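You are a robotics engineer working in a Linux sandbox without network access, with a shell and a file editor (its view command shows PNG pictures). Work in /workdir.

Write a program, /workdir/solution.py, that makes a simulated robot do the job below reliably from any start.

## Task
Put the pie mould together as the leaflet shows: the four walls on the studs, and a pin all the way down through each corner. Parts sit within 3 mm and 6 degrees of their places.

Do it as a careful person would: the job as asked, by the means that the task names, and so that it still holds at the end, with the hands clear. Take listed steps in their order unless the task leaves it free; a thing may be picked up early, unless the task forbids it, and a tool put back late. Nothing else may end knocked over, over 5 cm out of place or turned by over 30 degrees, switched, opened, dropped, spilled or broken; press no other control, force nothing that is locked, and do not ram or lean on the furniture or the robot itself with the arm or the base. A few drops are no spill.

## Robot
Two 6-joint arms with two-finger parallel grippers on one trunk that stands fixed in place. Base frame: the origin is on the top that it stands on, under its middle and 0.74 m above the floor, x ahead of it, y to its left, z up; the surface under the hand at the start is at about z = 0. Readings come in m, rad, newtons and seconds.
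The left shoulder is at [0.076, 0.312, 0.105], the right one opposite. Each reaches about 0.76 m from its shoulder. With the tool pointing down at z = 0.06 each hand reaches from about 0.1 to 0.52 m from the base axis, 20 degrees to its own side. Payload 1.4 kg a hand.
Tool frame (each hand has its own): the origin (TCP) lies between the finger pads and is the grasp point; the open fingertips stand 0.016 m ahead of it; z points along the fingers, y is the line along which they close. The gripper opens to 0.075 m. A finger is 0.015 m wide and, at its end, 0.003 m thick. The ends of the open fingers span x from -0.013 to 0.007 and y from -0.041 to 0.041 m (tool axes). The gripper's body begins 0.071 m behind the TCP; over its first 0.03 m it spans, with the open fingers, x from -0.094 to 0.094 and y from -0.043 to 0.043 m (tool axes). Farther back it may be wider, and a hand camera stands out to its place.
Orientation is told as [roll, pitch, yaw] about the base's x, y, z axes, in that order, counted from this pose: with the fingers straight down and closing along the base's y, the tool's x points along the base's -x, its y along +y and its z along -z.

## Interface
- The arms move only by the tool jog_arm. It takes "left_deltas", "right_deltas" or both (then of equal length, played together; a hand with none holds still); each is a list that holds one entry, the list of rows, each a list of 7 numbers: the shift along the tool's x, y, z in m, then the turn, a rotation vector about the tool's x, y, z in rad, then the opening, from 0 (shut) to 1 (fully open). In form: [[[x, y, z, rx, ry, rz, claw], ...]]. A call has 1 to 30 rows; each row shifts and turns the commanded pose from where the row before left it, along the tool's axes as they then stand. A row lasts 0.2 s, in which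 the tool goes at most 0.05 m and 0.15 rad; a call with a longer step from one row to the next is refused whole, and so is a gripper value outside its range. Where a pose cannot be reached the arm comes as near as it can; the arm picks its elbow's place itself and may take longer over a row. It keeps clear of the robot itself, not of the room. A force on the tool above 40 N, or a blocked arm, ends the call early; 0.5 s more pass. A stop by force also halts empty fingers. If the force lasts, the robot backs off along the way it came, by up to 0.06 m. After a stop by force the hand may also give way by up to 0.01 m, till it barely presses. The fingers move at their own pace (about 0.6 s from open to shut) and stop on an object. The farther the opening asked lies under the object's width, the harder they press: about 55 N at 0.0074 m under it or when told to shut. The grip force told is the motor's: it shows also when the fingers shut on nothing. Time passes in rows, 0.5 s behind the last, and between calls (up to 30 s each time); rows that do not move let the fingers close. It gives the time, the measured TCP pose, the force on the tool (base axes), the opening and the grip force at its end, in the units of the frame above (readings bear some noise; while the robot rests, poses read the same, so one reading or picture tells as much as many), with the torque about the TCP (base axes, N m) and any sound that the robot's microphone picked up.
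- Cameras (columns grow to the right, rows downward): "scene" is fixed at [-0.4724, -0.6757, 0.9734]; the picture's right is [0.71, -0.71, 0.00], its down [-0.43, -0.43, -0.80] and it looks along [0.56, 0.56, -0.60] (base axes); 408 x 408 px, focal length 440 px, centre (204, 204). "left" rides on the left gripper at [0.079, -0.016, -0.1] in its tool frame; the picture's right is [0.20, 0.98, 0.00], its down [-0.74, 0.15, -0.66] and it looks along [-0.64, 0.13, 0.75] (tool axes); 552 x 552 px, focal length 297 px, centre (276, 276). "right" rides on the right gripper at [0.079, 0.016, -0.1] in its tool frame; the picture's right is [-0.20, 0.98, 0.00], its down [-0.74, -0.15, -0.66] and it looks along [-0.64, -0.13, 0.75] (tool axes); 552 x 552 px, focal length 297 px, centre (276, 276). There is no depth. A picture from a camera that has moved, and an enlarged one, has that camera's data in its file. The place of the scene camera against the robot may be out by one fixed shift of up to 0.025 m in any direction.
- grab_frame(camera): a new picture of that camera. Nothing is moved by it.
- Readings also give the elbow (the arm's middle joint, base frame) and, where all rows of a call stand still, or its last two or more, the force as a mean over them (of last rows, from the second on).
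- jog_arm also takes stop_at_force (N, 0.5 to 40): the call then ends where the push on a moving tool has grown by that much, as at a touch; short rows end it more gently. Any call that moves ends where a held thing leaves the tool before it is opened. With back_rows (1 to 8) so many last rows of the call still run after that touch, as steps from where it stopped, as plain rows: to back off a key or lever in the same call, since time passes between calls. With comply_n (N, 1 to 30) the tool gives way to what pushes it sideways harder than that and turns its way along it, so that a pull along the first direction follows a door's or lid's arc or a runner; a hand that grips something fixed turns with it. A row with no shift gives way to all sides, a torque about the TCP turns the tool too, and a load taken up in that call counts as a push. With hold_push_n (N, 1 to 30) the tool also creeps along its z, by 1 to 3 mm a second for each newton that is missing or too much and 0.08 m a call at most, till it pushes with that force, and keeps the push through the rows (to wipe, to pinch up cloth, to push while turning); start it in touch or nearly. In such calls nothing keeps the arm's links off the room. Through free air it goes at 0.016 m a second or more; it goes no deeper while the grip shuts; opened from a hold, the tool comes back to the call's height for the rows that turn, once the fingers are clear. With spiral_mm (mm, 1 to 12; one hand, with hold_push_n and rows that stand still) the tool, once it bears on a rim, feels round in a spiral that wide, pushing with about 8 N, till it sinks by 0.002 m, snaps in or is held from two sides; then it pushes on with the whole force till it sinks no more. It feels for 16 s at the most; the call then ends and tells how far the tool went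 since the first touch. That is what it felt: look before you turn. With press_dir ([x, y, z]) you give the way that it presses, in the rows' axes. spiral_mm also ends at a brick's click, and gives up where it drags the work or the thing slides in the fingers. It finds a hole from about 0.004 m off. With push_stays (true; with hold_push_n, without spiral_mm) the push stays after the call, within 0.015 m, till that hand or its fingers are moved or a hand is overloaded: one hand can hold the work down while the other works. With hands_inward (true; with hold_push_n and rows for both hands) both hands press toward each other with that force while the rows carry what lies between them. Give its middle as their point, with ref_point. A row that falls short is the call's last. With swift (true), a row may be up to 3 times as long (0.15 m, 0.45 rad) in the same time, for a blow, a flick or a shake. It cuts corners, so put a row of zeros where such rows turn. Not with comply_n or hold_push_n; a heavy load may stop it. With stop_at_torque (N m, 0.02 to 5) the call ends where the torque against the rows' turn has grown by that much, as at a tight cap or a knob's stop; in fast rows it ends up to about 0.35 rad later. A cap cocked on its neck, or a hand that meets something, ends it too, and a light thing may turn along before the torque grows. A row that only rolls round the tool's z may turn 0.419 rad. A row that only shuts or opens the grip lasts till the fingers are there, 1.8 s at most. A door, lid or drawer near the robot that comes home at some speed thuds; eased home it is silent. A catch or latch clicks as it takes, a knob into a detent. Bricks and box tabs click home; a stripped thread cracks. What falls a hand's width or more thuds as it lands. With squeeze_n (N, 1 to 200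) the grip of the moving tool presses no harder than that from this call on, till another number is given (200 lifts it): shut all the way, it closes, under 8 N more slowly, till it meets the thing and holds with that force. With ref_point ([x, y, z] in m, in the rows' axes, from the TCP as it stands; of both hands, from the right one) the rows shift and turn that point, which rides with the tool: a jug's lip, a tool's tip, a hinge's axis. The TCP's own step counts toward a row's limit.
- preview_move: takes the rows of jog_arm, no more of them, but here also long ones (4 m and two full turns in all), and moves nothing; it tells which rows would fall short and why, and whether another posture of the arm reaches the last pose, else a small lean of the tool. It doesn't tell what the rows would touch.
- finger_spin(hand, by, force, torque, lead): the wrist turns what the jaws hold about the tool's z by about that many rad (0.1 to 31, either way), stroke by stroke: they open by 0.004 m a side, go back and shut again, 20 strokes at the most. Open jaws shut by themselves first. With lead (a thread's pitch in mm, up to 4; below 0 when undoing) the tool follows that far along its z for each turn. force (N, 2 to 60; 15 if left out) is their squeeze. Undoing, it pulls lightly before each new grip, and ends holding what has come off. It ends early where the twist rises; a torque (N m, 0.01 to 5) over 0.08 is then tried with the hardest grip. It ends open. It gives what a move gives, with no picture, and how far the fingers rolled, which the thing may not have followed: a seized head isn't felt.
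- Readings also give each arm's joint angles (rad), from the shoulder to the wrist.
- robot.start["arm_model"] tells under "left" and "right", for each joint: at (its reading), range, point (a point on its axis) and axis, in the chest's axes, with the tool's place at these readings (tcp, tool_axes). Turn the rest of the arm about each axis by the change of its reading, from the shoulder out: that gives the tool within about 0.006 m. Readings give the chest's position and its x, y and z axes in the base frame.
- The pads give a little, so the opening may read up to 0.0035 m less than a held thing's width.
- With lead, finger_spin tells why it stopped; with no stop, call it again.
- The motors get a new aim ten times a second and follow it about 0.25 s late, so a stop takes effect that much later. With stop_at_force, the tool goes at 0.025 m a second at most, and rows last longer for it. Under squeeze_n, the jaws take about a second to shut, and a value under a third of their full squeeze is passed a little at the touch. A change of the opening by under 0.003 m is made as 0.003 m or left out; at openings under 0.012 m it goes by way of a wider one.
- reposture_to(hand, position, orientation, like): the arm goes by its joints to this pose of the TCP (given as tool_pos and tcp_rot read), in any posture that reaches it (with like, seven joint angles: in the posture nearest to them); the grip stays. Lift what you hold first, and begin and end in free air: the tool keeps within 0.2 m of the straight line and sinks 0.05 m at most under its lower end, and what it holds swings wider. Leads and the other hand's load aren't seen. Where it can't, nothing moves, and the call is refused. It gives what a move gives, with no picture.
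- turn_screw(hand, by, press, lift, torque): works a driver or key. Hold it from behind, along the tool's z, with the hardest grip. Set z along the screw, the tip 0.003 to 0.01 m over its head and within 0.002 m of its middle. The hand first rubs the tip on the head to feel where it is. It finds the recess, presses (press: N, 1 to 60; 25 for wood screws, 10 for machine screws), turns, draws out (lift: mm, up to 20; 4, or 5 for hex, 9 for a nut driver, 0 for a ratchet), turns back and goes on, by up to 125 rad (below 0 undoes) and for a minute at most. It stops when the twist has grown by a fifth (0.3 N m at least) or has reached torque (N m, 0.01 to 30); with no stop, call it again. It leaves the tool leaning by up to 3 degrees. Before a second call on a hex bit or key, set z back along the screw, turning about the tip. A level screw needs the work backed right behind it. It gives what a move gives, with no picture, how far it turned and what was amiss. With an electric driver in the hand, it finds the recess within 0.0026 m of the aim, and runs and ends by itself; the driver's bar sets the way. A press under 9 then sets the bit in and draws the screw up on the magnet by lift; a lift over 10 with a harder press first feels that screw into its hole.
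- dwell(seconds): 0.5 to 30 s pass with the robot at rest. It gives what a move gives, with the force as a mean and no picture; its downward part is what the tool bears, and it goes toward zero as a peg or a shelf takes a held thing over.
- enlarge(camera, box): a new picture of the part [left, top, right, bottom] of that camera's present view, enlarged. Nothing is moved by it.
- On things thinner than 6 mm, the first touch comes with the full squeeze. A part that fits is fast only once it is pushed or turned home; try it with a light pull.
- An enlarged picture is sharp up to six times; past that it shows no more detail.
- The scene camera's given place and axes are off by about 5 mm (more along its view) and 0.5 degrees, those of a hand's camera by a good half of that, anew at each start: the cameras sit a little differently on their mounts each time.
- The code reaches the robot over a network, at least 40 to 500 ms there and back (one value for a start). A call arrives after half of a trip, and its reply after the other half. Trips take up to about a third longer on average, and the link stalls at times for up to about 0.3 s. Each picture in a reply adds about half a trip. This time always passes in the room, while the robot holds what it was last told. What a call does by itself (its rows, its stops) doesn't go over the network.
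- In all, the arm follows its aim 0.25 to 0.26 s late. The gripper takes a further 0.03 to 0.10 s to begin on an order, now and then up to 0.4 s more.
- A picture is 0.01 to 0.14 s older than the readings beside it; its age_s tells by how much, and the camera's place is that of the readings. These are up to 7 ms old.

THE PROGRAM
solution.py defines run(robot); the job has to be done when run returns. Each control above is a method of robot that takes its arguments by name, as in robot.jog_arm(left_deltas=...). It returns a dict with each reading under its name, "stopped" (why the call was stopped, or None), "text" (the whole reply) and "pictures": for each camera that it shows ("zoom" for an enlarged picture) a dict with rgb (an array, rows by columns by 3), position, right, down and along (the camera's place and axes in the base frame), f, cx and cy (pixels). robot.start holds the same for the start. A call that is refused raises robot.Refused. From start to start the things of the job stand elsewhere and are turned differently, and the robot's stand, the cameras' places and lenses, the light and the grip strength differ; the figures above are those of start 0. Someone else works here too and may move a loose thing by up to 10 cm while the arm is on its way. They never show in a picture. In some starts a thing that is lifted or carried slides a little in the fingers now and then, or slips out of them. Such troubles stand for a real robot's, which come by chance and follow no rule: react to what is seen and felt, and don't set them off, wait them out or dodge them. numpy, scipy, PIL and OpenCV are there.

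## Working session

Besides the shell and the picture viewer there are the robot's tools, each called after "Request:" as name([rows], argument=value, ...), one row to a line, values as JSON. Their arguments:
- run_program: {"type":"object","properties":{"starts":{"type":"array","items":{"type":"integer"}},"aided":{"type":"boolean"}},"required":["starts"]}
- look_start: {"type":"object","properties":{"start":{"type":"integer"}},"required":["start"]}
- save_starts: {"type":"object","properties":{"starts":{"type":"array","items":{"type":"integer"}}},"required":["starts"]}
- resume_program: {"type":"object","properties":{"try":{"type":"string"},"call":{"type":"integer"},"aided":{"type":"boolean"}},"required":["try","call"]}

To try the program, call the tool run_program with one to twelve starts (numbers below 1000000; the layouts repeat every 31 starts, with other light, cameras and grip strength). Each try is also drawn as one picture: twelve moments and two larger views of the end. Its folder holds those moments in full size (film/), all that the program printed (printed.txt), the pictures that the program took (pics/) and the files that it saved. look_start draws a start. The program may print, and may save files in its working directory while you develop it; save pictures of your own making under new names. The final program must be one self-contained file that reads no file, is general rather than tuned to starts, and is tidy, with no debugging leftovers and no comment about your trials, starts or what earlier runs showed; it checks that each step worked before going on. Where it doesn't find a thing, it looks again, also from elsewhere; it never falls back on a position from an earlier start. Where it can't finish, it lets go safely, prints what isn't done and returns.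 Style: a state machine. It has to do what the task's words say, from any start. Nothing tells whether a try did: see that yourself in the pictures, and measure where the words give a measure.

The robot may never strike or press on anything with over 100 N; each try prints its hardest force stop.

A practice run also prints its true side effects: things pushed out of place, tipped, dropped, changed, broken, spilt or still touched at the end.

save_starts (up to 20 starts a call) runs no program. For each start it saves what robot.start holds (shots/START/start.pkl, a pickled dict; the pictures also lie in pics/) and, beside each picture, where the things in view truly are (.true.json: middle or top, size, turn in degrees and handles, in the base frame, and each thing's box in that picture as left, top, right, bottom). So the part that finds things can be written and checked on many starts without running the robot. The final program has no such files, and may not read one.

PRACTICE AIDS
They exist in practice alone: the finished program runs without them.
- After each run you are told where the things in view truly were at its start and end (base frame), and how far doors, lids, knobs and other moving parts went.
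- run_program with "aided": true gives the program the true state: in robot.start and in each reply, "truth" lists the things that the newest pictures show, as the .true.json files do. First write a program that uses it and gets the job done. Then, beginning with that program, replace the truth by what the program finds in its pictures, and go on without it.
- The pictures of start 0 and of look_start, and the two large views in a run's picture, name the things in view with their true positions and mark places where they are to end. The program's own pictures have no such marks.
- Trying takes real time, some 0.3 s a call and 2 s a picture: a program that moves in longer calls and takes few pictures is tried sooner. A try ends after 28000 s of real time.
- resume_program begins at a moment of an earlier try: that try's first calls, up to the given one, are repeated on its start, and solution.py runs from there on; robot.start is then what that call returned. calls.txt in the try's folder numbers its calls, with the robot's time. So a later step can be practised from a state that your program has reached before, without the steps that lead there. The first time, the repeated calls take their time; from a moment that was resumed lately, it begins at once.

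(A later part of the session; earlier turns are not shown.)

```bash
cd /workdir && cat src/h_job.py; cat dev/dbg.py
```

```text
# ------------------------------------------------------------------ the job, as a state machine

SURVEY = np.array([(-0.8, -0.25, 1.75, 1.45, 0.0, 0.0), (-0.03, -0.22, 1.63, 1.4, 0.76, -1.82),
                   (0.79, -0.56, 2.08, 1.47, 0.76, -1.83), (0.95, -0.2, 1.76, 1.49, 0.61, -1.37),
                   (0.01, -0.29, 1.7, 1.48, -0.69, 1.58), (-0.31, -0.06, 1.67, 1.46, -0.69, 1.86),
                   (-0.92, -0.36, 1.52, 1.47, -0.32, 1.81)])
# Heights over its place at which a part is lined up by eye, how closely, and how it goes on down.
PAUSES = {LONG_WALL: (0.018,), SHORT_WALL: (0.04, 0.016), PIN: (0.062,)}
ALIGNED = {LONG_WALL: 0.9 * MM, SHORT_WALL: 0.9 * MM, PIN: 1.2 * MM}
PRESS = 0.003
DESCENT = {LONG_WALL: (-PRESS,), SHORT_WALL: (-PRESS,), PIN: (0.038, 0.012, -PRESS)}
FINGER_POINTS = np.array([(0, 0, 0.016), (0.02, 0, 0), (-0.02, 0, 0)])
MOST_SETBACKS = 8


class Job:
    """The states are the methods from survey to give_up; each returns the next one."""

    def __init__(self, robot):
        self.scene = Scene(robot)
        self.rig, self.belief, self.planner = self.scene.rig, self.scene.belief, Planner(self.scene)
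        self.step, self.place, self.searches = None, None, 0

    def run(self):
        state, setbacks = self.survey, 0
        while state and setbacks < MOST_SETBACKS + 4:
            try:
                state = state()
            except (Setback, self.rig.robot.Refused) as trouble:
                print(f'Setback in {state.__name__}: {trouble}.')
                setbacks += 1
                state = self.recover if setbacks < MOST_SETBACKS else self.give_up
        undone = [f'{len(self.scene.free_slots(shape))} of {count} {NAMES[shape]}s'
                  for shape, count in NEEDED.items() if self.scene.free_slots(shape)]
        print('Not in place: ' + ', '.join(undone) if undone else 'The pie mould is put together.')

    def survey(self):
        """Look over the whole table with both hands' cameras, from other places each time."""
        arms, views = self.rig.arms, []
        if self.scene.bodies:
            for arm in arms:
                self.park(arm)
        else:
            self.rig.play({arm: [arm.q - (0, 0.3, 0, 0, 0, 0)] for arm in arms})
        for arm in arms:
            self.rig.set_opening(arm, 0)
        for q in SURVEY + (REST - SURVEY) * self.scene.rng.uniform(0, 0.25 * min(self.searches, 1), SURVEY.shape):
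            self.rig.play({arm: [mirrored(arm, q)] for arm in arms})
            views += [self.scene.capture(arm) for arm in arms]
        self.rig.play({arm: [mirrored(arm, REST)] for arm in arms})
        self.searches += 1
        self.scene.discover(views)
        return self.inspect if self.scene.fitted() else self.choose

    def choose(self):
        """Take the leaflet's steps in their order."""
        if self.scene.missing() and self.searches < 2:
            return self.survey
        for shape in NEEDED:
            slots = self.scene.free_slots(shape)
            parts = [part for part in self.scene.every(shape) if part.slot is None]
            if slots and not parts:
                self.searches = 1
                raise Setback(f'a {NAMES[shape]} is not to be seen')
            if slots:
                self.step = self.planner.next_step(parts, slots)
                return self.fetch
        return self.inspect

    def fetch(self):
        """Look closely at the part, take it and lift it."""
        part, arm = self.step.part, self.step.arm
        self.park(self.rig.other(arm))
        if not self.spot(arm, part, corners(part)):
            self.lose(part)
        self.step = self.planner.next_step([part], [self.step.slot])
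        arm = self.step.arm
        self.park(self.rig.other(arm))
        self.grasp(arm, part, self.step.grip)
        self.rig.glide(arm, shift(z=LIFT[part.shape]) @ arm.pose)
        return self.carry

    def carry(self):
        """See how the part sits in the fingers, and decide what the hand can do with it."""
        arm, part = self.step.arm, self.step.part
        if not (self.look(arm, [part], corners(part))[part].seen or self.spot(self.rig.other(arm), part, corners(part))):
            return self.set_aside
        if not self.step.grip.upright:
            return self.hand_over
        options = []
        for slot in self.scene.free_slots(part.shape):
            costs, places = self.planner.slot_costs(arm, part, slot, inv(part.local)[None])
            options.append((costs[0] + 5 * (slot != self.step.slot), slot, places[0]))
        cost, slot, self.place = min(options, key=lambda option: option[0])
        if cost == np.inf or (slot != self.step.slot and part.shape in WALLS and cost > DETOUR):
            return self.set_aside
        self.step.slot = slot
        return self.line_up

    def hand_over(self):
        """Pass a part that was lying to the other hand, which takes it from its top."""
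        giver, part, width = self.step.arm, self.step.part, self.step.grip.width
        taker, meeting = self.rig.other(giver), self.planner.meeting(self.step, inv(part.local))
        if meeting is None:
            return self.set_aside
        posture, grip = meeting
        self.park(taker)
        self.travel(giver, posture)
        self.look(giver, [part])
        if not self.spot(taker, part, corners(part)):
            return self.set_aside
        self.grasp(taker, part, grip)
        self.step.arm, self.step.grip = taker, grip
        self.let_go(giver, width + 0.016)
        self.park(giver)
        return self.carry

    def set_aside(self):
        """Put the part down on a free spot, to take it anew."""
        self.put_down()
        return self.choose

    def line_up(self):
        """Bring the part over its place and line it up there, watched by both cameras."""
        arm, part, floor = self.step.arm, self.step.part, self.scene.floor
        helper, pauses = self.rig.other(arm), PAUSES[part.shape]
        guides = [floor] + (self.scene.hinge_walls(self.place) if part.shape is PIN else [])
        for wall in guides[1:]:
            self.belief.loosen(wall, SEATED[wall.shape] / 2)
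        self.travel(arm, arm.solve(self.tool_over(HOVER[part.shape])))
        self.look(arm, guides + [part])
        if self.misalignment(HOVER[part.shape]) > 0.015:
            return self.carry
        self.rig.glide(arm, self.tool_over(pauses[0] + 0.004))
        lane = arm.solve(np.array([*backed(self.tool_over(0), 0, 1), self.tool_over(0.04)]))
        self.rig.settle(arm, self.tool_over(pauses[0]), self.aim_points(), ALIGNED[part.shape])
        if not self.spot(helper, part, apply(part.pose, AIM_POINTS[part.shape]), guides, lane):
            raise Setback(f'the {NAMES[part.shape]} is not to be seen in the fingers')
        self.look(arm, guides + [part], apply(part.pose, AIM_POINTS[part.shape]))
        for height in pauses:
            for attempt in range(4):
                if self.misalignment(height) > 0.015:
                    raise Setback(f'the {NAMES[part.shape]} or the mould has moved')
                if self.misalignment(height) < ALIGNED[part.shape] and (attempt or height == pauses[0]):
                    break
                self.rig.settle(arm, self.tool_over(height), self.aim_points(), 0.6 * MM)
                self.watch_both(guides)
        return self.lower

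    def lower(self):
        """Lower the part into its place, and let go once it is down."""
        arm, part, floor = self.step.arm, self.step.part, self.scene.floor
        for height in DESCENT[part.shape]:
            self.rig.glide(arm, self.tool_over(height), 0.004)
            if self.rig.miss(arm, self.tool_over(height), self.aim_points())[:, Z].mean() > 0.008:
                raise Setback(f'the {NAMES[part.shape]} does not go down')
        self.belief.loosen(floor, PUSHED / 150)
        if part.shape in WALLS:
            self.watch_both([floor])
            if self.scene.berth(part, floor, SLOTS[part.shape], 1.5) is None:
                raise Setback(f'the {NAMES[part.shape]} does not sit on the studs')
        self.belief.put(part, floor, self.place, LET_GO)
        self.let_go(arm, RELEASE)
        return self.check

    def check(self):
        """See that the part sits in its place now that the fingers are off it."""
        part, helper = self.step.part, self.rig.other(self.step.arm)
        if self.look(helper, [self.scene.floor, part], corners(part))[part].seen:
            self.scene.seat(part)
        if part.slot is None:
            self.examine(helper, part)
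        return self.choose

    def inspect(self):
        """Go over all fitted parts again."""
        floor, doubtful = self.scene.floor, self.scene.fitted()
        for arm in self.rig.arms:
            if doubtful:
                self.park(self.rig.other(arm))
                points = np.vstack([corners(part) for part in doubtful])
                self.watch(arm, doubtful, points)
                view = self.scene.capture(arm, points)
                self.scene.observe(view, floor)
                doubtful = [part for part in doubtful if not self.scene.still_sits(view, part)]
        for part in doubtful:
            part.slot = None
            self.examine(max(self.rig.arms, key=lambda arm: arm.side * part.pose[Y, 3]), part)
        return self.choose if any(map(self.scene.free_slots, NEEDED)) else self.finish

    def finish(self):
        """Take the hands clear."""
        for arm in self.rig.arms:
            self.park(arm)

    def recover(self):
        """Get clear of everything, and go on with what the hands still hold."""
        self.get_clear()
        return self.carry if any(arm.load for arm in self.rig.arms) else self.choose

    def give_up(self):
        self.get_clear()
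        if any(arm.load for arm in self.rig.arms):
            self.put_down()
        return self.finish

    # Looks that the states share.

    def look(self, arm, bodies, points=None):
        """Take a picture, enlarged around the points, and fit the bodies in it."""
        view = self.scene.capture(arm, points)
        return {body: self.scene.observe(view, body) for body in bodies}

    def watch(self, arm, bodies, points, keep_off=None, shun=()):
        self.rig.set_opening(arm, 0)
        posture = self.planner.viewpoint(arm, bodies, points, keep_off, shun)
        if posture is not None:
            self.travel(arm, posture)

    def spot(self, arm, part, points, guides=(), keep_off=None):
        """Look at a part, from elsewhere too if need be, and tell whether it was seen."""
        bodies, shun = [*guides, part], []
        holder = [part.parent] if part.parent in self.scene.bodies and part.parent not in guides else []
        for attempt in range(3):
            self.watch(arm, bodies, points, keep_off, shun)
            if self.look(arm, holder + bodies, None if attempt == 1 else points)[part].seen:
                return True
            shun.append(arm.camera.pose[:3, 3])
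        return False

    def watch_both(self, guides):
        arm, part = self.step.arm, self.step.part
        points = apply(part.pose, AIM_POINTS[part.shape])
        fits = [self.look(each, guides + [part], points) for each in (self.rig.other(arm), arm)]
        for body in (self.scene.floor, part):
            if not any(fit[body].seen for fit in fits):
                raise Setback(f'the {NAMES[body.shape]} is not where it should be')

    def examine(self, arm, part):
        """Look closely at a part that should sit in its place."""
        self.park(self.rig.other(arm))
        for _ in range(2):
            if not self.spot(arm, part, corners(part)):
                self.lose(part)
            self.scene.seat(part)
            if part.slot is not None:
                return
        raise Setback(f'the {NAMES[part.shape]} does not sit in its place')

    def lose(self, part):
        self.scene.forget(part)
        self.searches = 0
        raise Setback(f'the {NAMES[part.shape]} is not where it was')

    # Moves that the states share.

    def tool_over(self, height):
        """The tool's pose with the held part at this height over its place."""
        part = self.step.part
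        walls = [wall for wall in self.scene.hinge_walls(self.place)
                 if part.shape is PIN and (wall.shape is SHORT_WALL or height < 0.03)]
        aside = self.scene.lead_in(self.place, walls)
        return self.scene.floor.pose @ shift(*aside, height) @ self.place @ inv(part.local)

    def aim_points(self):
        return apply(self.step.part.local, AIM_POINTS[self.step.part.shape])

    def misalignment(self, height):
        return norm(self.rig.miss(self.step.arm, self.tool_over(height), self.aim_points())[:, :2]).max()

    def travel(self, arm, goal):
        """Go through free air, and send an idle other arm out of the way if need be."""
        if joint_room(goal) < 0:
            raise Setback(f'the {arm.name} arm cannot reach that far')
        other = self.rig.other(arm)
        may_yield = other.load is None and not np.array_equal(goal, mirrored(arm, REST))
        if may_yield and self.planner.gaps(arm, goal[None], arm.hand(), [], self.planner.volume(other)) < 0.03:
            self.park(other)
        try:
            path = self.planner.route(arm, goal)
        except Setback:
            if not may_yield:
                raise
            self.park(other)
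            path = self.planner.route(arm, goal)
        self.rig.play({arm: np.repeat(path, 2, 0)}, 0.6 if arm.load else 1.0)

    def park(self, arm):
        if norm(self.rig.aimed(arm) - mirrored(arm, REST)) > 0.05:
            self.travel(arm, mirrored(arm, REST))

    def grasp(self, arm, part, grip):
        """Come at the part along the fingers, look once more, and shut them on it."""
        self.rig.set_opening(arm, grip.opening)
        self.travel(arm, arm.solve(part.pose @ grip.pose @ shift(z=-STAND_OFF)))
        fit, T = self.look(arm, [part])[part], part.pose @ grip.pose
        off = norm(self.rig.miss(arm, T @ shift(z=-STAND_OFF), FINGER_POINTS)).max()
        if off > 0.015 or (fit.count > 25 and fit.quality < 0.33):
            raise Setback(f'the {NAMES[part.shape]} has moved')
        self.rig.settle(arm, T @ shift(z=-0.032), FINGER_POINTS, 1.5 * MM)
        self.rig.glide(arm, T @ shift(z=PRESS * grip.grounded), 0.006)
        if not grip.grounded:
            self.rig.settle(arm, T, FINGER_POINTS, 1.2 * MM)
        self.rig.grip(arm, 0)
        if not self.rig.holds(arm) or abs(self.rig.width[arm] - grip.width) > 5 * MM:
            grip.cost += 0.5
            self.let_go(arm, grip.opening)
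            raise Setback(f'the fingers missed the {NAMES[part.shape]}')
        doubt = spread((2.5, 1.5, 4), (7, 4, 3)) if grip.grounded else spread((2.5, 0.6, 2.5), (2, 3, 1.5))
        self.belief.put(part, arm, inv(grip.pose), transfer(doubt, grip.pose))
        arm.load, self.rig.other(arm).load = part, None

    def let_go(self, arm, opening):
        arm.load = None
        self.rig.grip(arm, opening)
        self.rig.glide(arm, arm.pose @ shift(z=-STAND_OFF))

    def put_down(self):
        arm, part = self.step.arm, self.step.part
        place = self.planner.spare_place(self.step)
        self.travel(arm, arm.solve(shift(z=HOVER[part.shape]) @ place @ inv(part.local)))
        self.spot(self.rig.other(arm), part, corners(part))
        self.rig.settle(arm, shift(z=0.012) @ place @ inv(part.local), self.aim_points(), 1.5 * MM)
        self.rig.glide(arm, shift(z=-PRESS) @ place @ inv(part.local), 0.004)
        self.belief.put(part, None, place, spread(2, 2))
        self.let_go(arm, self.step.grip.width + RELEASE)

    def get_clear(self):
        """Open empty hands and draw them back, then lift what is held out of harm's way."""
        for arm in sorted(self.rig.arms, key=lambda arm: arm.load is not None):
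            if arm.load and not self.rig.holds(arm):
                part, arm.load = arm.load, None
                self.lose(part)
            if arm.load is None and self.rig.holds(arm):
                self.rig.grip(arm, self.rig.width[arm] + RELEASE)
            if self.planner.gaps(arm, arm.q[None], arm.hand(), self.scene.besides(arm.load)) < 0.012:
                ways = shift(z=np.array([0.07, 0.035])) @ arm.pose if arm.load else backed(arm.pose, 1, 0.5)
                for way in ways[joint_room(arm.solve(ways)) > 0.01][:1]:
                    self.rig.glide(arm, way)


def run(robot):
    Job(robot).run()


# ---- development logging
import pickle, time, traceback
LOG=open('log.txt','w');DUMP=[];CLOCK=[0.];TR={}
def log(*a):print('%6.1f'%CLOCK[0],*a,file=LOG,flush=True)
def tw(T):return ' '.join('%.1f'%v for v in to_twist(T)/[MM,MM,MM,DEG,DEG,DEG])
def nm(b):return NAMES[b.shape].replace('mould ','').replace(' wall','')+str(b.block[0]//6-8)
def key(sh):return [k for k in NAMES].index(sh)
def wrap(cls,name,after=None,before=None):
    f=getattr(cls,name)
    def g(*a,**k):
        x=before(*a,**k) if before else None
        r=f(*a,**k)
        if after:after(r,x,*a,**k)
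        return r
    g.__name__=name;setattr(cls,name,g)
def _cap(v,x,sc,arm,points=None):
    v.n=len(DUMP);DUMP.append(dict(png=cv2.imencode('.png',v.rgb)[1],f=v.f,c=v.centre+.5,free=cv2.imencode('.png',v.free)[1],arm=arm.name,state=v.state,t=CLOCK[0],truth=TR.get('t'),obs=[]))
wrap(Scene,'capture',_cap)
def _ob0(sc,v,b,slack=None):return b.pose,v.arm.camera.pose,sc.belief.doubt(v.arm.camera,b),[(key(o.shape),o.pose) for o in sc.besides(b)],[(key(o.shape),o.local) for o in sc.fitted()]
QUIET=[False]
def _ob(f,x,sc,v,b,slack=None):
    DUMP[v.n]['obs'].append(dict(shape=key(b.shape),prior=x[0],cam=x[1],cov=x[2],screens=x[3],fitted=x[4],pose=f.pose,q=f.quality,n=f.count,slack=slack,held=isinstance(b.parent,Arm)))
    if not QUIET[0]:log('   v%d %s x%.1f %s q%.2f n%d%s d[%s]'%(v.n,v.arm.name[0],v.f/297,nm(b),f.quality,f.count,'' if f.seen else ' UNSEEN',tw(inv(x[0])@f.pose)),('hold[%s]'%tw(b.local@JOB.step.grip.pose)) if isinstance(b.parent,Arm) else '')
wrap(Scene,'observe',_ob,_ob0)
def _d1(r,x,sc,*a,**k):
    QUIET[0]=False
    for b in sc.bodies:log('   found',nm(b),corners(b).mean(0).round(3),'yaw %.0f tilt %.0f'%(heading(b.pose)/DEG,np.arctan2(b.pose[2,1],b.pose[2,2])/DEG),b.slot,'on',b.parent and nm(b.parent))
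wrap(Scene,'discover',_d1,lambda *a,**k:QUIET.__setitem__(0,True))
def _ti(r,x,rig,reply):
    CLOCK[0]=reply['time_s'];rig.last=reply
    if reply['stopped']:log('   STOP',reply['stopped'])
wrap(Rig,'_take_in',_ti)
def _gl(r,x,rig,arm,T,*a,**k):log('   glide',arm.name[0],'miss',((arm.pose-T)[:3,3]*1000).round(1),'%.1fdeg'%(size_of(inv(T)@arm.pose)[1]/DEG),'F',np.round(rig.last[arm.name+'_contact_force']))
wrap(Rig,'glide',_gl)
wrap(Job,'grasp',None,lambda j,arm,part,g:log('  grasp',arm.name,nm(part),'grip[%s]'%tw(g.pose),g.opening,'up' if g.upright else 'gnd' if g.grounded else 'flange'))
wrap(Rig,'grip',lambda r,x,rig,arm,o,**k:log('   grip',arm.name[0],o,'->',rig.last[arm.name+'_grip_width'],rig.last[arm.name+'_gripper_force']))
wrap(Planner,'route',lambda r,x,p,arm,goal:log('   route',arm.name[0],len(r),goal.round(2)))
def _so(r,x,sc,part,holder,places,*a):
    if holder.shape is FLOOR and not QUIET[0]:T=inv(holder.pose)@part.pose;S=min(places,key=lambda S:norm((S-T)[:3,3]));log('   berth',nm(part),r,tw(inv(S)@T))
wrap(Scene,'berth',_so)
wrap(Scene,'still_sits',lambda r,x,sc,v,p:log('   sits',v.n,nm(p),r))
def _st(name):
    def b(j):
        s=j.step;log(name.upper(),*([nm(s.part),s.arm.name,'slot',s.slot,'cost %.1f'%s.cost,'grip[%s]'%tw(s.grip.pose),s.grip.opening] if s and name in('fetch','line_up','hand_over','set_aside') else []))
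    return b
for _n in('survey','fetch','hand_over','set_aside','line_up','lower','check','inspect','recover','give_up','finish'):wrap(Job,_n,None,_st(_n))
_print=print
def print(*a,**k):
    if 'file' not in k:log('PRINT',*a)
    _print(*a,**k)
class Proxy:
    def __init__(s,r):s.r=r;s.start=r.start;s.Refused=r.Refused;s.n=0
    def __getattr__(s,name):
        def call(**k):
            r=getattr(s.r,name)(**k);s.n+=1;TR['t']=r.get('truth')
            if 'sound' in r.get('text','').lower() or 'hear' in r.get('text','').lower():log('   SOUND',[l for l in r['text'].splitlines() if 'sound' in l.lower() or 'hear' in l.lower()])
            return r
        return call
def run(robot):
    global JOB
    JOB=Job(Proxy(robot))
    try:JOB.run()
    except Exception:log(traceback.format_exc());_print(traceback.format_exc()[-600:])
    finally:
        log('cpu',time.process_time());pickle.dump(DUMP,open('dump.pkl','wb'))
```

```bash
cd /workdir && cat dev/lib.py dev/ov.py dev/mock.py dev/m1.py dev/tr.py dev/t12.py; ls runs
```

```text
import sys,pickle,glob,time,json
sys.path.insert(0,'/workdir');from tools_mont import mont
for _f in sorted(glob.glob('/workdir/src/[a-y]_*.py')): exec(compile(open(_f).read(),_f,'exec'))
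cv2.setNumThreads(1);np.set_printoptions(precision=4,suppress=True,linewidth=200)
def picpose(p): return pose(Rotation.from_matrix(np.c_[p['right'],p['down'],p['along']]),p['position'])
def readpose(r,h): return pose(Rotation.from_euler('xyz',r[h+'_tcp_rot']),r[h+'_tool_pos'])@TOOL_DOWN
def draw(v,items,scale=1,mask=True):
    im=v.rgb[...,::-1].copy()
    if mask: im[(v.free>0)&(cv2.erode(v.free,np.ones((3,3),np.uint8))==0)]=(255,0,255)
    im=cv2.resize(im,None,fx=scale,fy=scale,interpolation=cv2.INTER_CUBIC)
    for it in items:
        sh,T,col=it[:3];o=Outline(v,sh,T,it[3] if len(it)>3 else ())
        for a,b in zip((o.pixels+.5)*scale-.5,o.normals):
            t=np.array([b[1],-b[0]])*1.2;cv2.line(im,tuple(((a-t)*16).astype(int).tolist()),tuple(((a+t)*16).astype(int).tolist()),col,1,cv2.LINE_AA,4)
    return im
class Replay:
    class Refused(Exception):pass
    def __init__(s,path): s.log=pickle.load(open(path,'rb'));s.start=s.log[0][2];s.i=1
    def __getattr__(s,name):
        def call(**kw):
            n,k,r=s.log[s.i];assert n==name,(n,name,s.i);s.i+=1;return r
        return call
def truths(log):
    out=[]
    for n,k,r in log:
        for t in r.get('truth') or []:
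            if 'mould' in t['name'] and not any(u['name']==t['name'] and norm(np.array(u['centre'])-t['centre'])<.02 for u in out):out.append(t)
    return out
def true_pose(t):
    n=t['name'];c=np.array(t['centre']);y=t['yaw']*DEG
    if 'floor' in n:return shift(c[0],c[1],c[2]-.0085)@turn(Z,y)
    if 'board' in n:return shift(*c[:2])@turn(Z,y+np.pi/2)
    if 'pin' in n:return shift(*c)@turn(Z,y)@shift(z=.0275)
    if 'leaflet' in n:return shift(*c[:2])@turn(Z,y+np.pi/2)@shift(x=-.0965)
    return shift(*c)@turn(Z,y+np.pi)@turn(X,t.get('tilt',0)*DEG)@shift(0,-.008,-.031)
class Fake:
    def __init__(s,shape,pose):s.shape,s.pose=shape,pose
def fakeviews(s,K={}):
    if not K:K.update(pickle.load(open('/workdir/tmp/t6.pkl','rb')))
    log=pickle.load(open(f'/workdir/runs/009_start{s}/rec.pkl','rb'));pics=[list(r['pictures'].values())[0] for n,k,r in log if n=='grab_frame'];V=[]
    for p,(T,rgb,free) in zip(pics,K[s]):
        a=Fake(None,None);a.q=0;a.camera=Fake(None,T);v=View(p,a);v.free=free;V.append(v)
    return V,truths(log)
SH=list(NAMES)
def getview(d,cam=None):
    a=Fake(None,None);a.camera=Fake(None,np.eye(4) if cam is None else cam)
    v=View(dict(rgb=cv2.imdecode(d['png'],1),f=d['f'],cx=d['c'][0],cy=d['c'][1]),a,d['state']);v.free=cv2.imdecode(d['free'],0);return v
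def scr(o):return [Fake(SH[k],T) for k,T in o['screens']]
def loadrun(r):return pickle.load(open(f'/workdir/runs/{r}/dump.pkl','rb'))
def overlay(d,scale=1,which='pose',lines=True):
    v=getview(d);im=draw(v,[],scale)
    for o in d['obs'] if lines else []:
        v.pose=o['cam'];L=Outline(v,SH[o['shape']],o[which],scr(o));col=[(255,255,0),(0,255,0),(0,255,255),(0,0,255),(0,255,0),(0,255,0),(0,255,0)][o['shape']]
        for a in (L.pixels+.5)*scale-.5:cv2.circle(im,tuple((a*16).astype(int).tolist()),10,col,-1,cv2.LINE_AA,4)
    return im
exec(open('/workdir/dev/lib.py').read())
# ov.py cols run:view[r|p] ...
ims=[];lab=[];D={}
for a in sys.argv[2:]:
    r,vs=a.split(':');D=loadrun(r.replace('.','_start'))
    for x in vs.split(','):ims.append(overlay(D[int(x.rstrip('rp'))],1,'prior' if 'p' in x else 'pose','r' not in x));lab.append(r+':'+x)
mont(ims,int(sys.argv[1]),'/workdir/tmp/a.png',lab)
exec(open('/workdir/dev/lib.py').read())
def layout(s):
    out=[]
    for f in glob.glob(f'/workdir/shots/{s}/pics/*.true.json'):
        j=json.load(open(f));j=j if isinstance(j,list) else j.get('things',j)
        for t in j:
            if 'mould' in t['name'] and not any(u['name']==t['name'] and norm(np.array(u['centre'])-t['centre'])<.02 for u in out):out.append(t)
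    return out
def mock(s):
    r=Fake(0,0);r.start=pickle.load(open(f'/workdir/shots/{s}/start.pkl','rb'));sc=Scene(r);c=spread(1,1)
    for a in sc.rig.arms:a.stand.local=np.eye(4);a.q=mirrored(a,REST);sc.rig.aim[a]=forward(a.side,a.q)
    for t in layout(s):
        n=t['name'];T=true_pose(t)
        if 'floor' in n:sc.add(FLOOR,T,c)
        elif 'leaflet' in n:sc.add(LEAFLET,T@LEAFLET_REST,c)
        elif 'board' in n:sc.add(BOARDS[1 if 'pale' in n else -1],T,c)
        elif 'wall' in n:
            sh=LONG_WALL if 'long' in n else SHORT_WALL;ft=t['foot_top_z']
            Ts=[true_pose(dict(t,tilt=k*t['tilt'])) for k in(1,-1)]
            if t['tilt']>60:T=Ts[1] if t['tilt'] in(95,100) else Ts[0]
            sc.add(sh,T,c)
    for b in sc.every(*STANDS):
        for T in b.pose@STANDS[b.shape]:sc.add(PIN,T,c)
    return sc
exec(open('/workdir/dev/mock.py').read())
import os;os.chdir('/workdir/tmp');exec(open('/workdir/dev/dbg.py').read())
G={}
wrap(Job,'grasp',None,lambda j,arm,part,g:G.__setitem__(arm,g.width))
wrap(Job,'let_go',None,lambda j,arm,o:G.__setitem__(arm,0))
Scene.still_sits=lambda *a:True
class Bot:
    class Refused(Exception):pass
    def __init__(s,n):
        s.start=pickle.load(open(f'/workdir/shots/{n}/start.pkl','rb'));s.T={h:read_tool(s.start,h) for h in SIDES};s.w={h:.075 for h in SIDES};s.t=0
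    def jog_arm(s,**k):
        for h in SIDES:
            for r in k.get(h+'_deltas',[[]])[0]:
                assert norm(np.array(r[:3]))<.05 and norm(np.array(r[3:6]))<.15;s.T[h]=s.T[h]@from_twist(np.array(r[:6]));s.w[h]=r[6]*.075
        s.t+=.2*max(len(k.get(h+'_deltas',[[]])[0]) for h in SIDES)+.8;o=dict(stopped=None,time_s=s.t)
        for a in JOB.rig.arms:
            h=a.name;o.update({h+'_tool_pos':s.T[h][:3,3],h+'_tcp_rot':Rotation.from_matrix((s.T[h]@inv(TOOL_DOWN))[:3,:3]).as_euler('xyz'),h+'_grip_width':max(s.w[h],G.get(a,0)),h+'_contact_force':[0,0,0],h+'_gripper_force':0})
        return o
def picture(rig,arm,box=None):return rig.robot.start['pictures'][arm.name]
Rig.picture=picture
def observe(sc,v,b,slack=None):
    n=len(Outline(v,b.shape,b.pose,sc.besides(b)).weight);log('   see',v.arm.name[0],nm(b),n);return Fit(b.pose,0,0,1,100)
Scene.observe=observe
for n in map(int,sys.argv[1:]):
    def discover(sc,views):
        if not sc.bodies:
            for b in mock(n).bodies:sc.add(b.shape,b.pose,spread(1,1))
            for b in sc.every(PIN):sc.seat(b)
    Scene.discover=discover;Scene.missing=lambda sc:[] if sc.bodies else [FLOOR];log('=====',n);t0=time.time();B=Bot(n);run(B);_print(n,'sim',round(B.t),'cpu',round(time.time()-t0),'pics',len(DUMP));DUMP.clear()
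exec(open('/workdir/dev/lib.py').read())
# list distinct true places of parts over time
for r in sys.argv[1:]:
    D=loadrun(r.replace('.','_start'));K=[];print('==',r)
    for i,d in enumerate(D):
        for t in d['truth'] or []:
            if 'mould' not in t['name']:continue
            c=np.array(t['centre'])
            if c[2]>0.062 and 'leaf' not in t['name']:continue
            if not any(n==t['name'] and norm(c-u)<.004 for n,u in K):
                K.append((t['name'],c))
                if i>14:print(i,'%.0f'%d['t'],t['name'],c,t.get('yaw'),t.get('tilt'))
exec(open('/workdir/dev/lib.py').read())
# displacement tests: does observe recover a moved floor / wall?
def scene_at(run,i):
    D=loadrun(run);d=D[i];r=Fake(0,0);r.start=pickle.load(open('/workdir/shots/1/start.pkl','rb'));sc=Scene(r);o=d['obs'][0]
    sc.rig.restore(d['state']);arm=sc.rig.arms[d['arm']=='right'];arm.stand.local=o['cam']@inv(inv(arm.stand.local)@arm.camera.pose);sc.belief.cov*=0.01
    b=sc.add(SH[o['shape']],o['pose'],spread(.5,.3))
    for k,T in o['screens']:sc.add(SH[k],T,spread(1,1))
    for p in sc.every(*NEEDED):sc.seat(p,2)
    v=getview(d,o['cam']);v.arm=arm;return sc,v,b
rng=np.random.default_rng(1)
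for run,i in [('010_start7',104),('010_start7',88),('010_start8',85),('010_start8',14),('010_start8',15),('010_start1',14),('010_start16',28),('010_start8',17)]:
    out=[]
    for far in(0,.02,.04,.07,.1):
        sc,v,b=scene_at(run,i);T=b.pose;a=rng.uniform(0,6.3);c=corners(b).mean(0)
        b.local=shift(far*np.cos(a),far*np.sin(a))@shift(*c)@turn(Z,rng.normal(0,far*4))@shift(*-c)@T
        t=time.time();f=sc.observe(v,b);out.append('%.0f: q%.2f n%d e%.1f %.1fs'%(far*1000,f.quality,f.count,norm(apply(inv(v.arm.camera.pose)@b.pose,b.shape.corners)-apply(inv(getview(loadrun(run)[i],loadrun(run)[i]['obs'][0]['cam']).pose)@T,b.shape.corners)).max()*1000,time.time()-t))
    print(run,i,NAMES[b.shape],len(sc.fitted()),'x%.1f'%(v.f/297),' | '.join(out))
003_start9
004_start9
005_start2
005_start28
006_start0
006_start1
006_start10
006_start19
006_start2
006_start25
006_start28
006_start3
006_start4
006_start5
006_start6
006_start9
007_start1
007_start3
008_start0
008_start3
009_start0
009_start1
009_start10
009_start11
009_start2
009_start3
009_start4
009_start5
009_start6
009_start7
009_start8
009_start9
010_start1
010_start16
010_start7
010_start8
011_start0
011_start3
011_start8
```

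View /workdir/tmp/a.png

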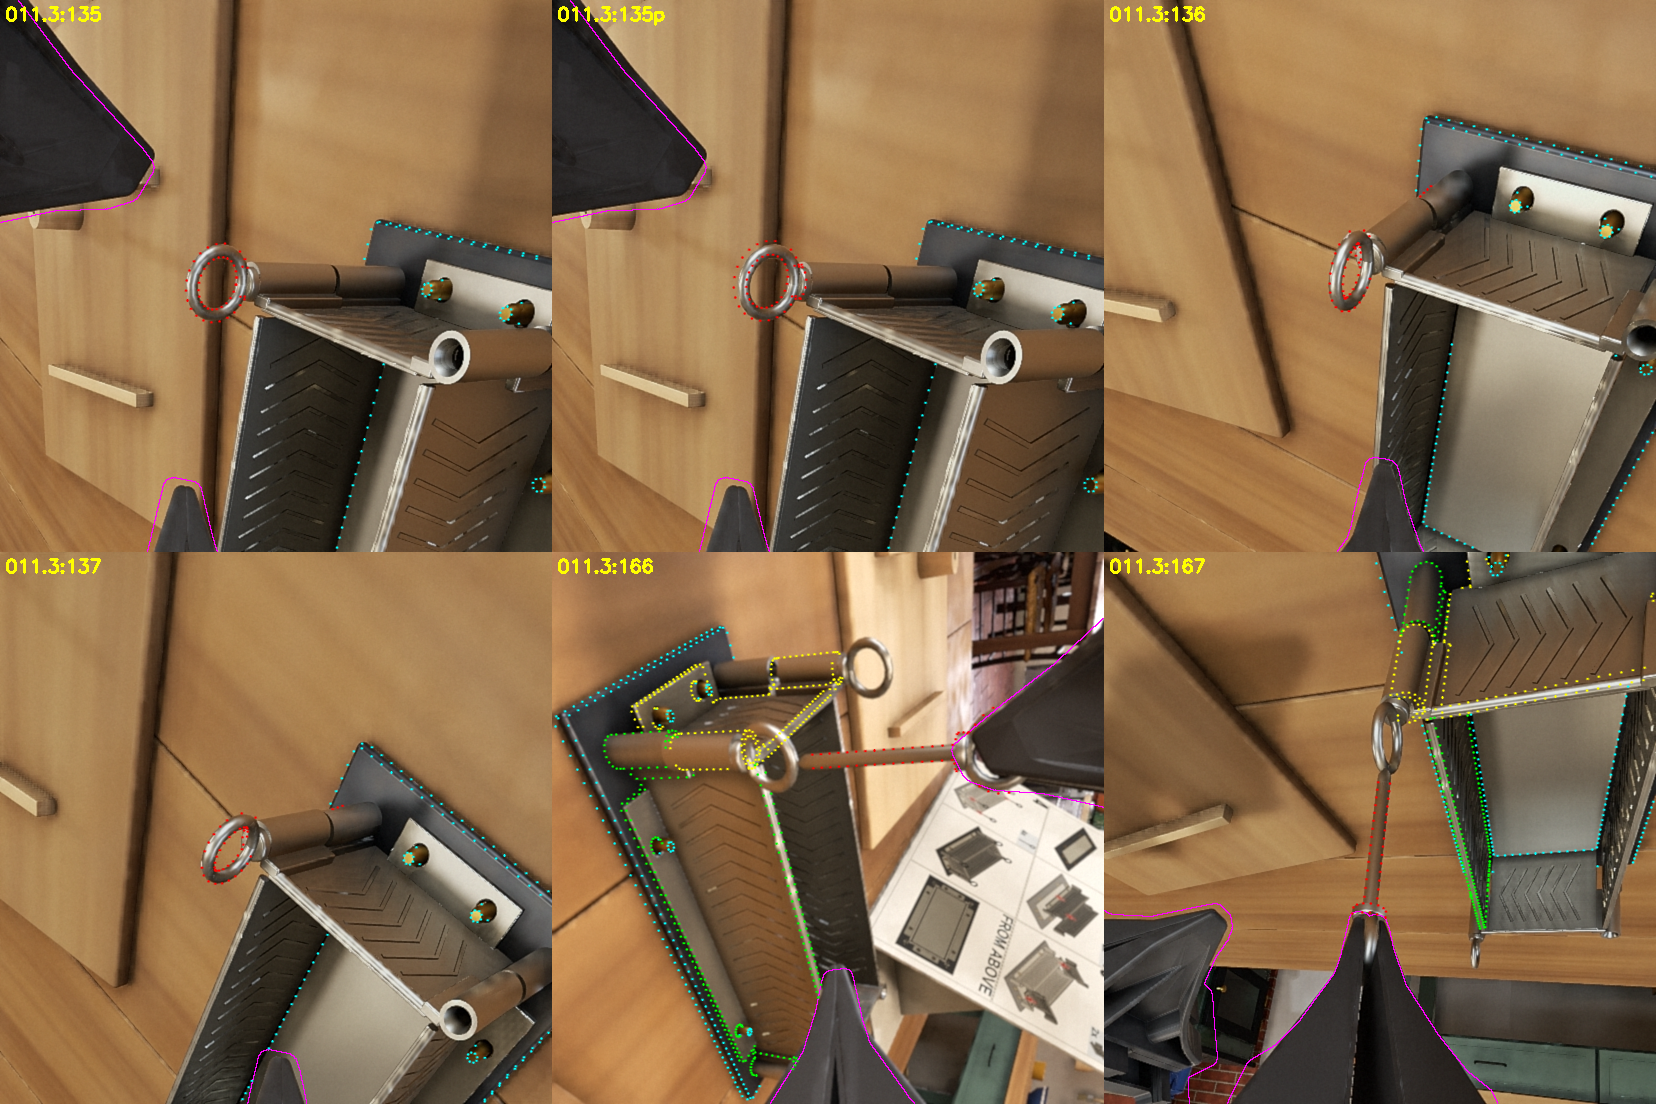

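```bash
cd /workdir && grep -n "" runs/011_start3/log.txt | grep -v route | awk -F: '{ $1=""; print }' | sed -n '/ 9[0-9][0-9]\.[0-9] /,$p' | cut -c1-150 | head -150
```

```text
  900.0    glide r miss [ 0.1 -0.3 -1. ] 0.4deg F [-4. -2. -3.]
  901.6    glide r miss [ 0.1 -0.4 -0.9] 0.3deg F [-0. -0. -1.]
  903.3    glide r miss [ 0.1 -0.4 -0.8] 0.3deg F [ 0. -2. -1.]
  904.9    glide r miss [ 0.1 -0.4 -0.7] 0.3deg F [ 0. -1. -0.]
  904.9    v144 l x2.7 floor0 q0.63 n258 d[-0.0 -0.0 0.0 -0.0 0.0 -0.0] 
  904.9    v144 l x2.7 long4 q0.72 n52 d[0.0 0.0 -0.0 0.0 -0.0 -0.0] 
  904.9    v144 l x2.7 short11 q0.70 n172 d[-0.1 0.0 0.1 -0.0 0.0 -0.0] 
  904.9    v144 l x2.7 pin8 q0.57 n52 d[0.1 -0.1 -0.0 0.0 0.1 0.1] hold[-2.1 0.2 1.0 -0.1 0.5 -0.1]
  904.9    v145 r x1.6 floor0 q0.54 n288 d[-0.1 -0.1 -0.0 -0.1 0.0 0.1] 
  904.9    v145 r x1.6 long4 q0.56 n62 d[0.0 0.1 0.0 -0.1 0.0 0.0] 
  904.9    v145 r x1.6 short11 q0.63 n178 d[0.1 -0.0 -0.1 -0.1 -0.1 -0.1] 
  904.9    v145 r x1.6 pin8 q0.67 n38 d[0.0 0.1 0.0 -0.1 0.0 -0.0] hold[-2.1 0.1 1.0 -0.1 0.5 -0.1]
  904.9 LOWER
  912.0    glide r miss [ 0.7 -0.7  0.2] 0.1deg F [2. 2. 1.]
  914.8    glide r miss [0.7 0.4 1. ] 0.0deg F [-5. -3. -3.]
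  917.0    glide r miss [0.7 0.8 4.2] 0.3deg F [-2. -2. -1.]
  918.6    grip r 0.02 -> 0.0203 0.1
  921.2    glide r miss [3.  1.4 0.8] 0.3deg F [3. 1. 1.]
  921.2 CHECK
  921.2    v146 l x2.7 floor0 q0.57 n327 d[0.2 0.1 -0.1 -0.0 0.0 0.0] 
  921.2    v146 l x2.7 pin8 q0.58 n47 d[-1.2 3.0 -1.8 3.7 -1.3 1.9] 
  921.2    berth pin8 None -1.0 4.4 -2.5 3.8 -1.5 2.3
  930.7    v147 l x1.8 floor0 q0.53 n149 d[-1.0 -0.1 0.5 0.1 0.3 0.0] 
  930.7    v147 l x1.8 pin8 q0.59 n45 d[-3.2 -0.5 -0.0 1.2 -1.6 -2.6] 
  930.7    berth pin8 None -4.8 4.6 -3.3 4.9 -3.5 -0.3
  937.3    v148 l x2.0 floor0 q0.57 n311 d[0.4 1.1 1.0 0.1 -0.2 -0.1] 
  937.3    v148 l x2.0 pin8 q0.70 n45 d[3.3 -1.6 -0.6 -2.2 4.4 -0.1] 
  937.3    berth pin8 None -1.4 3.5 -4.5 2.4 1.4 -0.1
  937.3 PRINT Setback in check  the pin does not sit in its place.
  937.3 RECOVER
  937.3 FETCH pin7 left slot 2 cost 2.7 grip[-4.6 0.0 7.6 0.0 165.0 0.0] 0.026
  943.3    v149 l x1.5 parts board1 q0.62 n147 d[0.1 2.2 -0.3 0.2 0.1 0.2] 
  943.3    v149 l x1.5 pin7 q0.64 n62 d[2.0 -0.7 -0.0 -1.5 0.2 1.7] 
  943.3   grasp left pin7 grip[-4.6 0.0 7.6 0.0 165.0 0.0] 0.026 up
  951.1    v150 l x1.0 pin7 q0.50 n52 d[1.9 1.7 0.6 1.0 -0.2 0.5] 
  954.0    glide l miss [ 3.3 -1.  -1.5] 1.1deg F [-0. -0. -1.]
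  955.6    glide l miss [ 3.  -1.  -0.6] 1.0deg F [-1.  0. -1.]
  957.2    glide l miss [ 1.8 -0.3 -0.4] 0.6deg F [1. 0. 1.]
  958.8    glide l miss [ 1.   0.1 -0.4] 0.4deg F [-0.  1. -1.]
  961.4    glide l miss [-0.4  0.3 -0.5] 0.2deg F [-0. -0. -0.]
  963.0    grip l 0 -> 0.0035 53.2
  965.9    glide l miss [-0.5  0.4  0. ] 0.3deg F [-1.  0. -0.]
  965.9    v151 l x1.5 pin7 q0.38 n28 UNSEEN d[0.6 0.0 1.7 0.4 0.7 0.0] hold[0.0 0.0 0.0 0.0 -0.0 0.0]
  973.5    v152 r x2.8 pin7 q0.31 n31 UNSEEN d[3.0 1.9 5.6 0.1 0.9 0.3] hold[0.0 0.0 0.0 0.0 -0.0 0.0]
  977.9    v153 r x1.0 pin7 q0.79 n24 d[3.8 0.2 3.9 -0.5 0.9 0.0] hold[-2.7 0.0 -0.7 0.4 0.9 -0.1]
  977.9 LINE_UP pin7 left slot 2 cost 2.6 grip[-4.6 0.0 7.6 0.0 165.0 0.0] 0.026
  989.4    v154 l x1.0 floor0 q0.64 n770 d[1.7 1.6 1.1 0.3 -0.3 0.1] 
  989.4    v154 l x1.0 long5 q0.68 n189 d[-0.2 0.5 -0.0 -0.1 0.1 0.2] 
  989.4    v154 l x1.0 short6 q0.69 n220 d[-0.1 0.0 -0.1 0.1 0.0 0.3] 
  989.4    v154 l x1.0 pin7 q0.59 n28 d[-1.0 0.2 0.1 0.6 0.6 0.1] hold[-1.9 0.1 -1.0 -0.2 1.5 -0.0]
  993.4    glide l miss [-0.5  0.7 -2.4] 0.8deg F [ 1. -2.  1.]
  995.0    glide l miss [ 0.1  0.4 -1.9] 0.4deg F [ 1. -2.  1.]
  996.7    glide l miss [-0.5  0.1  0.4] 0.1deg F [ 0. -0.  0.]
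 1003.3    v155 r x2.4 floor0 q0.51 n308 d[1.0 -0.7 1.2 -0.2 -0.8 0.5] 
 1003.3    v155 r x2.4 long5 q0.77 n71 d[-0.6 -0.1 0.2 -0.2 -0.0 -0.0] 
 1003.3    v155 r x2.4 short6 q0.51 n173 d[0.2 -0.3 0.1 0.2 -0.3 -0.2] 
 1003.3    v155 r x2.4 pin7 q0.70 n34 d[-1.4 -0.0 1.7 -0.2 0.2 -0.1] hold[-1.0 0.0 -2.8 0.0 1.6 -0.0]
 1003.3    v156 l x1.7 floor0 q0.60 n785 d[-0.0 -0.3 0.3 -0.0 -0.0 -0.0] 
 1003.3    v156 l x1.7 long5 q0.58 n159 d[-0.1 0.3 -0.1 -0.0 -0.0 0.0] 
 1003.3    v156 l x1.7 short6 q0.69 n232 d[-0.1 -0.1 -0.1 -0.0 0.1 0.0] 
 1003.3    v156 l x1.7 pin7 q0.66 n28 d[-0.2 0.0 -0.3 0.4 -0.0 -0.0] hold[-0.8 0.0 -2.8 -0.2 1.5 0.0]
 1009.6    glide l miss [-1.2  0.3  1.8] 0.2deg F [ 0. -2.  2.]
 1011.2    glide l miss [-0.5  0.2  1.1] 0.3deg F [ 1. -1.  1.]
 1012.9    glide l miss [-0.6  0.7  0.6] 0.1deg F [-2.  1. -2.]
 1014.5    glide l miss [-0.  -0.3  0.2] 0.0deg F [0. 0. 0.]
 1014.5    v157 r x2.4 floor0 q0.58 n311 d[-0.0 0.1 0.0 -0.0 -0.1 0.2] 
 1014.5    v157 r x2.4 long5 q0.74 n66 d[-0.1 -0.1 0.1 -0.1 -0.1 0.0] 
 1014.5    v157 r x2.4 short6 q0.48 n173 d[0.2 -0.2 0.1 -0.0 -0.2 -0.1] 
 1014.5    v157 r x2.4 pin7 q0.64 n40 d[-1.1 -0.0 0.1 0.0 0.3 0.0] hold[-0.1 -0.0 -3.2 -0.3 1.8 -0.0]
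 1014.5    v158 l x1.7 floor0 q0.61 n767 d[-1.0 -1.1 -0.1 -0.0 -0.1 0.1] 
 1014.5    v158 l x1.7 long5 q0.57 n152 d[0.2 0.3 -0.0 -0.1 0.0 -0.0] 
 1014.5    v158 l x1.7 short6 q0.69 n234 d[-0.1 -0.2 0.0 0.1 0.1 0.1] 
 1014.5    v158 l x1.7 pin7 q0.63 n28 d[-0.0 -0.0 -0.0 0.1 0.0 -0.0] hold[-0.6 0.0 -3.1 -0.3 1.7 0.1]
 1019.8    glide l miss [-0.9  0.5 -2.3] 0.3deg F [ 2. -2.  0.]
 1021.4    glide l miss [-0.2  0.  -0.2] 0.1deg F [-0. -1.  0.]
 1021.4    v159 r x2.4 floor0 q0.57 n309 d[0.1 0.1 0.1 -0.0 -0.1 0.0] 
 1021.4    v159 r x2.4 long5 q0.72 n73 d[-0.1 -0.0 0.0 -0.0 -0.0 -0.1] 
 1021.4    v159 r x2.4 short6 q0.48 n173 d[0.1 -0.1 0.1 0.0 -0.1 -0.1] 
 1021.4    v159 r x2.4 pin7 q0.63 n40 d[-0.1 0.0 0.0 -0.0 -0.1 -0.1] hold[-0.5 0.0 -3.2 -0.3 1.6 0.1]
 1021.4    v160 l x1.7 floor0 q0.61 n787 d[-0.2 -0.2 -0.1 0.1 -0.1 0.0] 
 1021.4    v160 l x1.7 long5 q0.59 n161 d[0.0 0.1 -0.0 -0.1 0.0 0.0] 
 1021.4    v160 l x1.7 short6 q0.69 n233 d[-0.1 -0.1 0.0 0.1 0.1 0.1] 
 1021.4    v160 l x1.7 pin7 q0.64 n29 d[-0.1 -0.1 -0.1 0.1 0.0 -0.0] hold[-0.6 0.0 -3.1 -0.3 1.6 0.2]
 1021.4 LOWER
 1027.7    glide l miss [-0.4  0.4 -1.6] 0.4deg F [ 0. -2. -0.]
 1030.5    glide l miss [ 0.2  1.  -0.9] 0.2deg F [ 0. -1.  1.]
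 1032.7    glide l miss [-0.4  1.1  4.1] 0.2deg F [ 1. -2.  2.]
 1034.3    grip l 0.02 -> 0.0203 0.0
 1036.9    glide l miss [ 1.1  0.6 -0.6] 0.2deg F [-1.  4. -1.]
 1036.9 CHECK
 1036.9    v161 r x2.7 floor0 q0.57 n340 d[-0.0 0.3 0.3 0.0 -0.0 0.1] 
 1036.9    v161 r x2.7 pin7 q0.45 n56 d[0.0 0.9 -0.6 4.1 0.6 -0.1] 
 1036.9    berth pin7 2 -0.0 -0.5 -0.3 -0.7 5.5 179.8
 1036.9 FETCH pin10 left slot 3 cost 6.7 grip[-6.4 0.0 6.1 0.0 150.0 0.0] 0.026
 1048.7    v162 l x1.6 parts board1 q0.66 n88 d[-1.7 1.7 0.7 0.3 0.3 0.1] 
 1048.7    v162 l x1.6 pin10 q0.45 n55 d[1.4 0.2 -0.1 0.9 0.5 3.5] 
 1048.7   grasp left pin10 grip[-6.4 0.0 6.1 0.0 150.0 0.0] 0.026 up
 1056.9    v163 l x1.0 pin10 q0.57 n59 d[1.9 0.8 1.6 -0.1 -0.3 0.2] 
 1059.7    glide l miss [ 1.1 -0.4 -0.2] 0.2deg F [ 0.  1. -2.]
 1062.3    glide l miss [1.5 0.7 1. ] 0.5deg F [ 1. -0.  1.]
 1064.0    glide l miss [0.4 1.  0.2] 0.3deg F [-1. -0. -0.]
 1065.6    grip l 0 -> 0.0031 53.2
 1068.5    glide l miss [ 0.5  0.4 -0.1] 0.1deg F [-0.  0. -1.]
 1068.5    v164 l x1.5 pin10 q0.56 n41 d[-0.2 0.1 0.7 0.6 0.2 0.1] hold[-0.3 0.0 -0.6 -0.6 0.1 0.2]
 1068.5 LINE_UP pin10 left slot 3 cost 6.9 grip[-6.4 0.0 6.1 0.0 150.0 0.0] 0.026
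 1075.7    v165 l x1.0 floor0 q0.67 n716 d[1.5 1.2 0.9 0.3 -0.2 -0.4] 
 1075.7    v165 l x1.0 long4 q0.72 n149 d[-0.3 0.4 0.1 0.3 0.1 -0.0] 
 1075.7    v165 l x1.0 short6 q0.61 n181 d[0.0 -0.2 -0.0 -0.1 0.1 0.2] 
 1075.7    v165 l x1.0 pin10 q0.72 n38 d[-0.9 -0.1 0.6 -0.5 0.8 -0.0] hold[-0.0 0.1 -1.1 -0.3 0.5 0.0]
 1079.1    glide l miss [ 2.4 -0.1 11.3] 1.8deg F [ 0. -1.  4.]
 1080.7    glide l miss [ 3.4 -3.5 14.2] 2.8deg F [-2.  6. -0.]
 1082.3    glide l miss [ 4.7 -2.7 14.3] 2.7deg F [ 1. -5.  8.]
 1083.9    glide l miss [ 3.1 -3.8 14. ] 2.8deg F [1. 0. 6.]
 1085.6    glide l miss [ 3.  -3.8 13.6] 2.9deg F [-1.  2.  6.]
 1091.4    v166 r x1.8 floor0 q0.34 n718 UNSEEN d[1.7 0.3 0.6 -0.0 -0.5 -0.3] 
 1091.4    v166 r x1.8 long4 q0.44 n228 d[2.0 0.1 0.4 0.4 -0.1 0.1] 
 1091.4    v166 r x1.8 short6 q0.31 n190 UNSEEN d[1.0 -0.4 1.3 0.9 -0.3 0.0] 
 1091.4    v166 r x1.8 pin10 q0.55 n45 d[0.1 -0.2 2.2 -0.4 0.9 0.0] hold[-0.1 0.0 -2.0 -0.1 1.6 -0.0]
 1091.4    v167 l x1.6 floor0 q0.53 n585 d[2.1 0.8 -0.2 -0.0 -0.8 0.1] 
 1091.4    v167 l x1.6 long4 q0.63 n155 d[0.1 0.2 0.0 -0.1 0.0 0.4] 
 1091.4    v167 l x1.6 short6 q0.28 n125 UNSEEN d[0.0 -0.1 0.4 0.3 -0.4 -0.0] 
 1091.4    v167 l x1.6 pin10 q0.61 n40 d[-0.1 0.0 -0.1 -0.1 -0.0 0.0] hold[0.3 0.0 -2.4 -0.1 1.7 -0.1]
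 1099.7    glide l miss [ -2.9   7.2 -17.3] 3.2deg F [-2.  4. -2.]
 1101.2    glide l miss [ -2.    4.9 -11.5] 2.7deg F [-1.  1.  0.]
 1102.9    glide l miss [ -2.5   2.9 -10.4] 2.2deg F [ 2. -2.  0.]
 1104.5    glide l miss [-2.1  1.5 -7.4] 1.5deg F [-3.  7. -4.]
 1104.5    v168 r x1.9 floor0 q0.38 n695 UNSEEN d[-0.5 0.3 0.2 -0.1 -0.0 -0.5] 
 1104.5    v168 r x1.9 long4 q0.45 n232 d[0.0 0.4 0.1 0.2 -0.1 0.2] 
 1104.5    v168 r x1.9 short6 q0.47 n187 d[0.5 -0.2 0.6 1.4 -0.5 0.8] 
 1104.5    v168 r x1.9 pin10 q0.46 n51 d[-0.7 -0.2 -1.4 0.1 0.8 0.1] hold[1.1 -0.1 -2.4 -0.2 2.2 -0.1]
 1104.5    v169 l x1.5 floor0 q0.59 n673 d[-1.5 -0.9 0.5 -0.0 0.1 0.0] 
 1104.5    v169 l x1.5 long4 q0.64 n145 d[-0.2 0.0 0.2 -0.1 0.0 0.2] 
 1104.5    v169 l x1.5 short6 q0.68 n199 d[0.1 -0.2 -0.1 0.3 0.3 0.3] 
 1104.5    v169 l x1.5 pin10 q0.53 n41 d[-0.0 0.0 -0.0 -0.2 -0.0 0.0] hold[0.4 0.0 -2.3 -0.0 1.9 -0.1]
 1111.5    glide l miss [-2.9 -0.6 -3.8] 1.0deg F [-0.  0.  0.]
 1113.2    glide l miss [-2.6 -0.2 -3.6] 0.7deg F [ 0.  0. -1.]
 1114.8    glide l miss [-0.7  0.8 -0.9] 0.4deg F [ 3. -7.  3.]
 1116.4    glide l miss [-1.1  0.4 -2.5] 0.2deg F [ 3. -8.  4.]
 1116.4    v170 r x1.9 floor0 q0.41 n710 UNSEEN d[0.0 1.0 0.2 0.1 -0.1 -0.3] 
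 1116.4    v170 r x1.9 long4 q0.46 n231 d[0.2 0.3 0.0 0.2 -0.1 0.2] 
 1116.4    v170 r x1.9 short6 q0.47 n187 d[0.3 -0.2 0.2 0.4 -0.3 0.1] 
 1116.4    v170 r x1.9 pin10 q0.45 n55 d[-0.6 -0.1 -1.1 0.0 0.1 -0.2] hold[0.9 -0.0 -2.1 -0.0 1.9 -0.1]
 1116.4    v171 l x1.5 floor0 q0.61 n637 d[-0.9 -1.3 -0.3 -0.0 -0.2 0.1] 
 1116.4    v171 l x1.5 long4 q0.63 n149 d[-0.2 -0.1 0.1 -0.0 -0.0 0.2] 
 1116.4    v171 l x1.5 short6 q0.65 n194 d[0.0 0.1 0.1 0.5 0.3 0.2] 
 1116.4    v171 l x1.5 pin10 q0.57 n40 d[0.0 0.0 0.2 -0.0 0.0 0.0] hold[0.4 0.0 -2.1 0.1 1.9 -0.0]
 1123.2    glide l miss [-0.9  0.8  0.9] 0.2deg F [-1.  2. -1.]
 1124.9    glide l miss [-0.5  1.2  1.1] 0.1deg F [ 2. -5.  2.]
 1126.5    glide l miss [-0.4  1.   0.9] 0.2deg F [ 2. -7.  3.]
 1128.1    glide l miss [-0.6  0.6  0.1] 0.3deg F [-1.  3. -1.]
```

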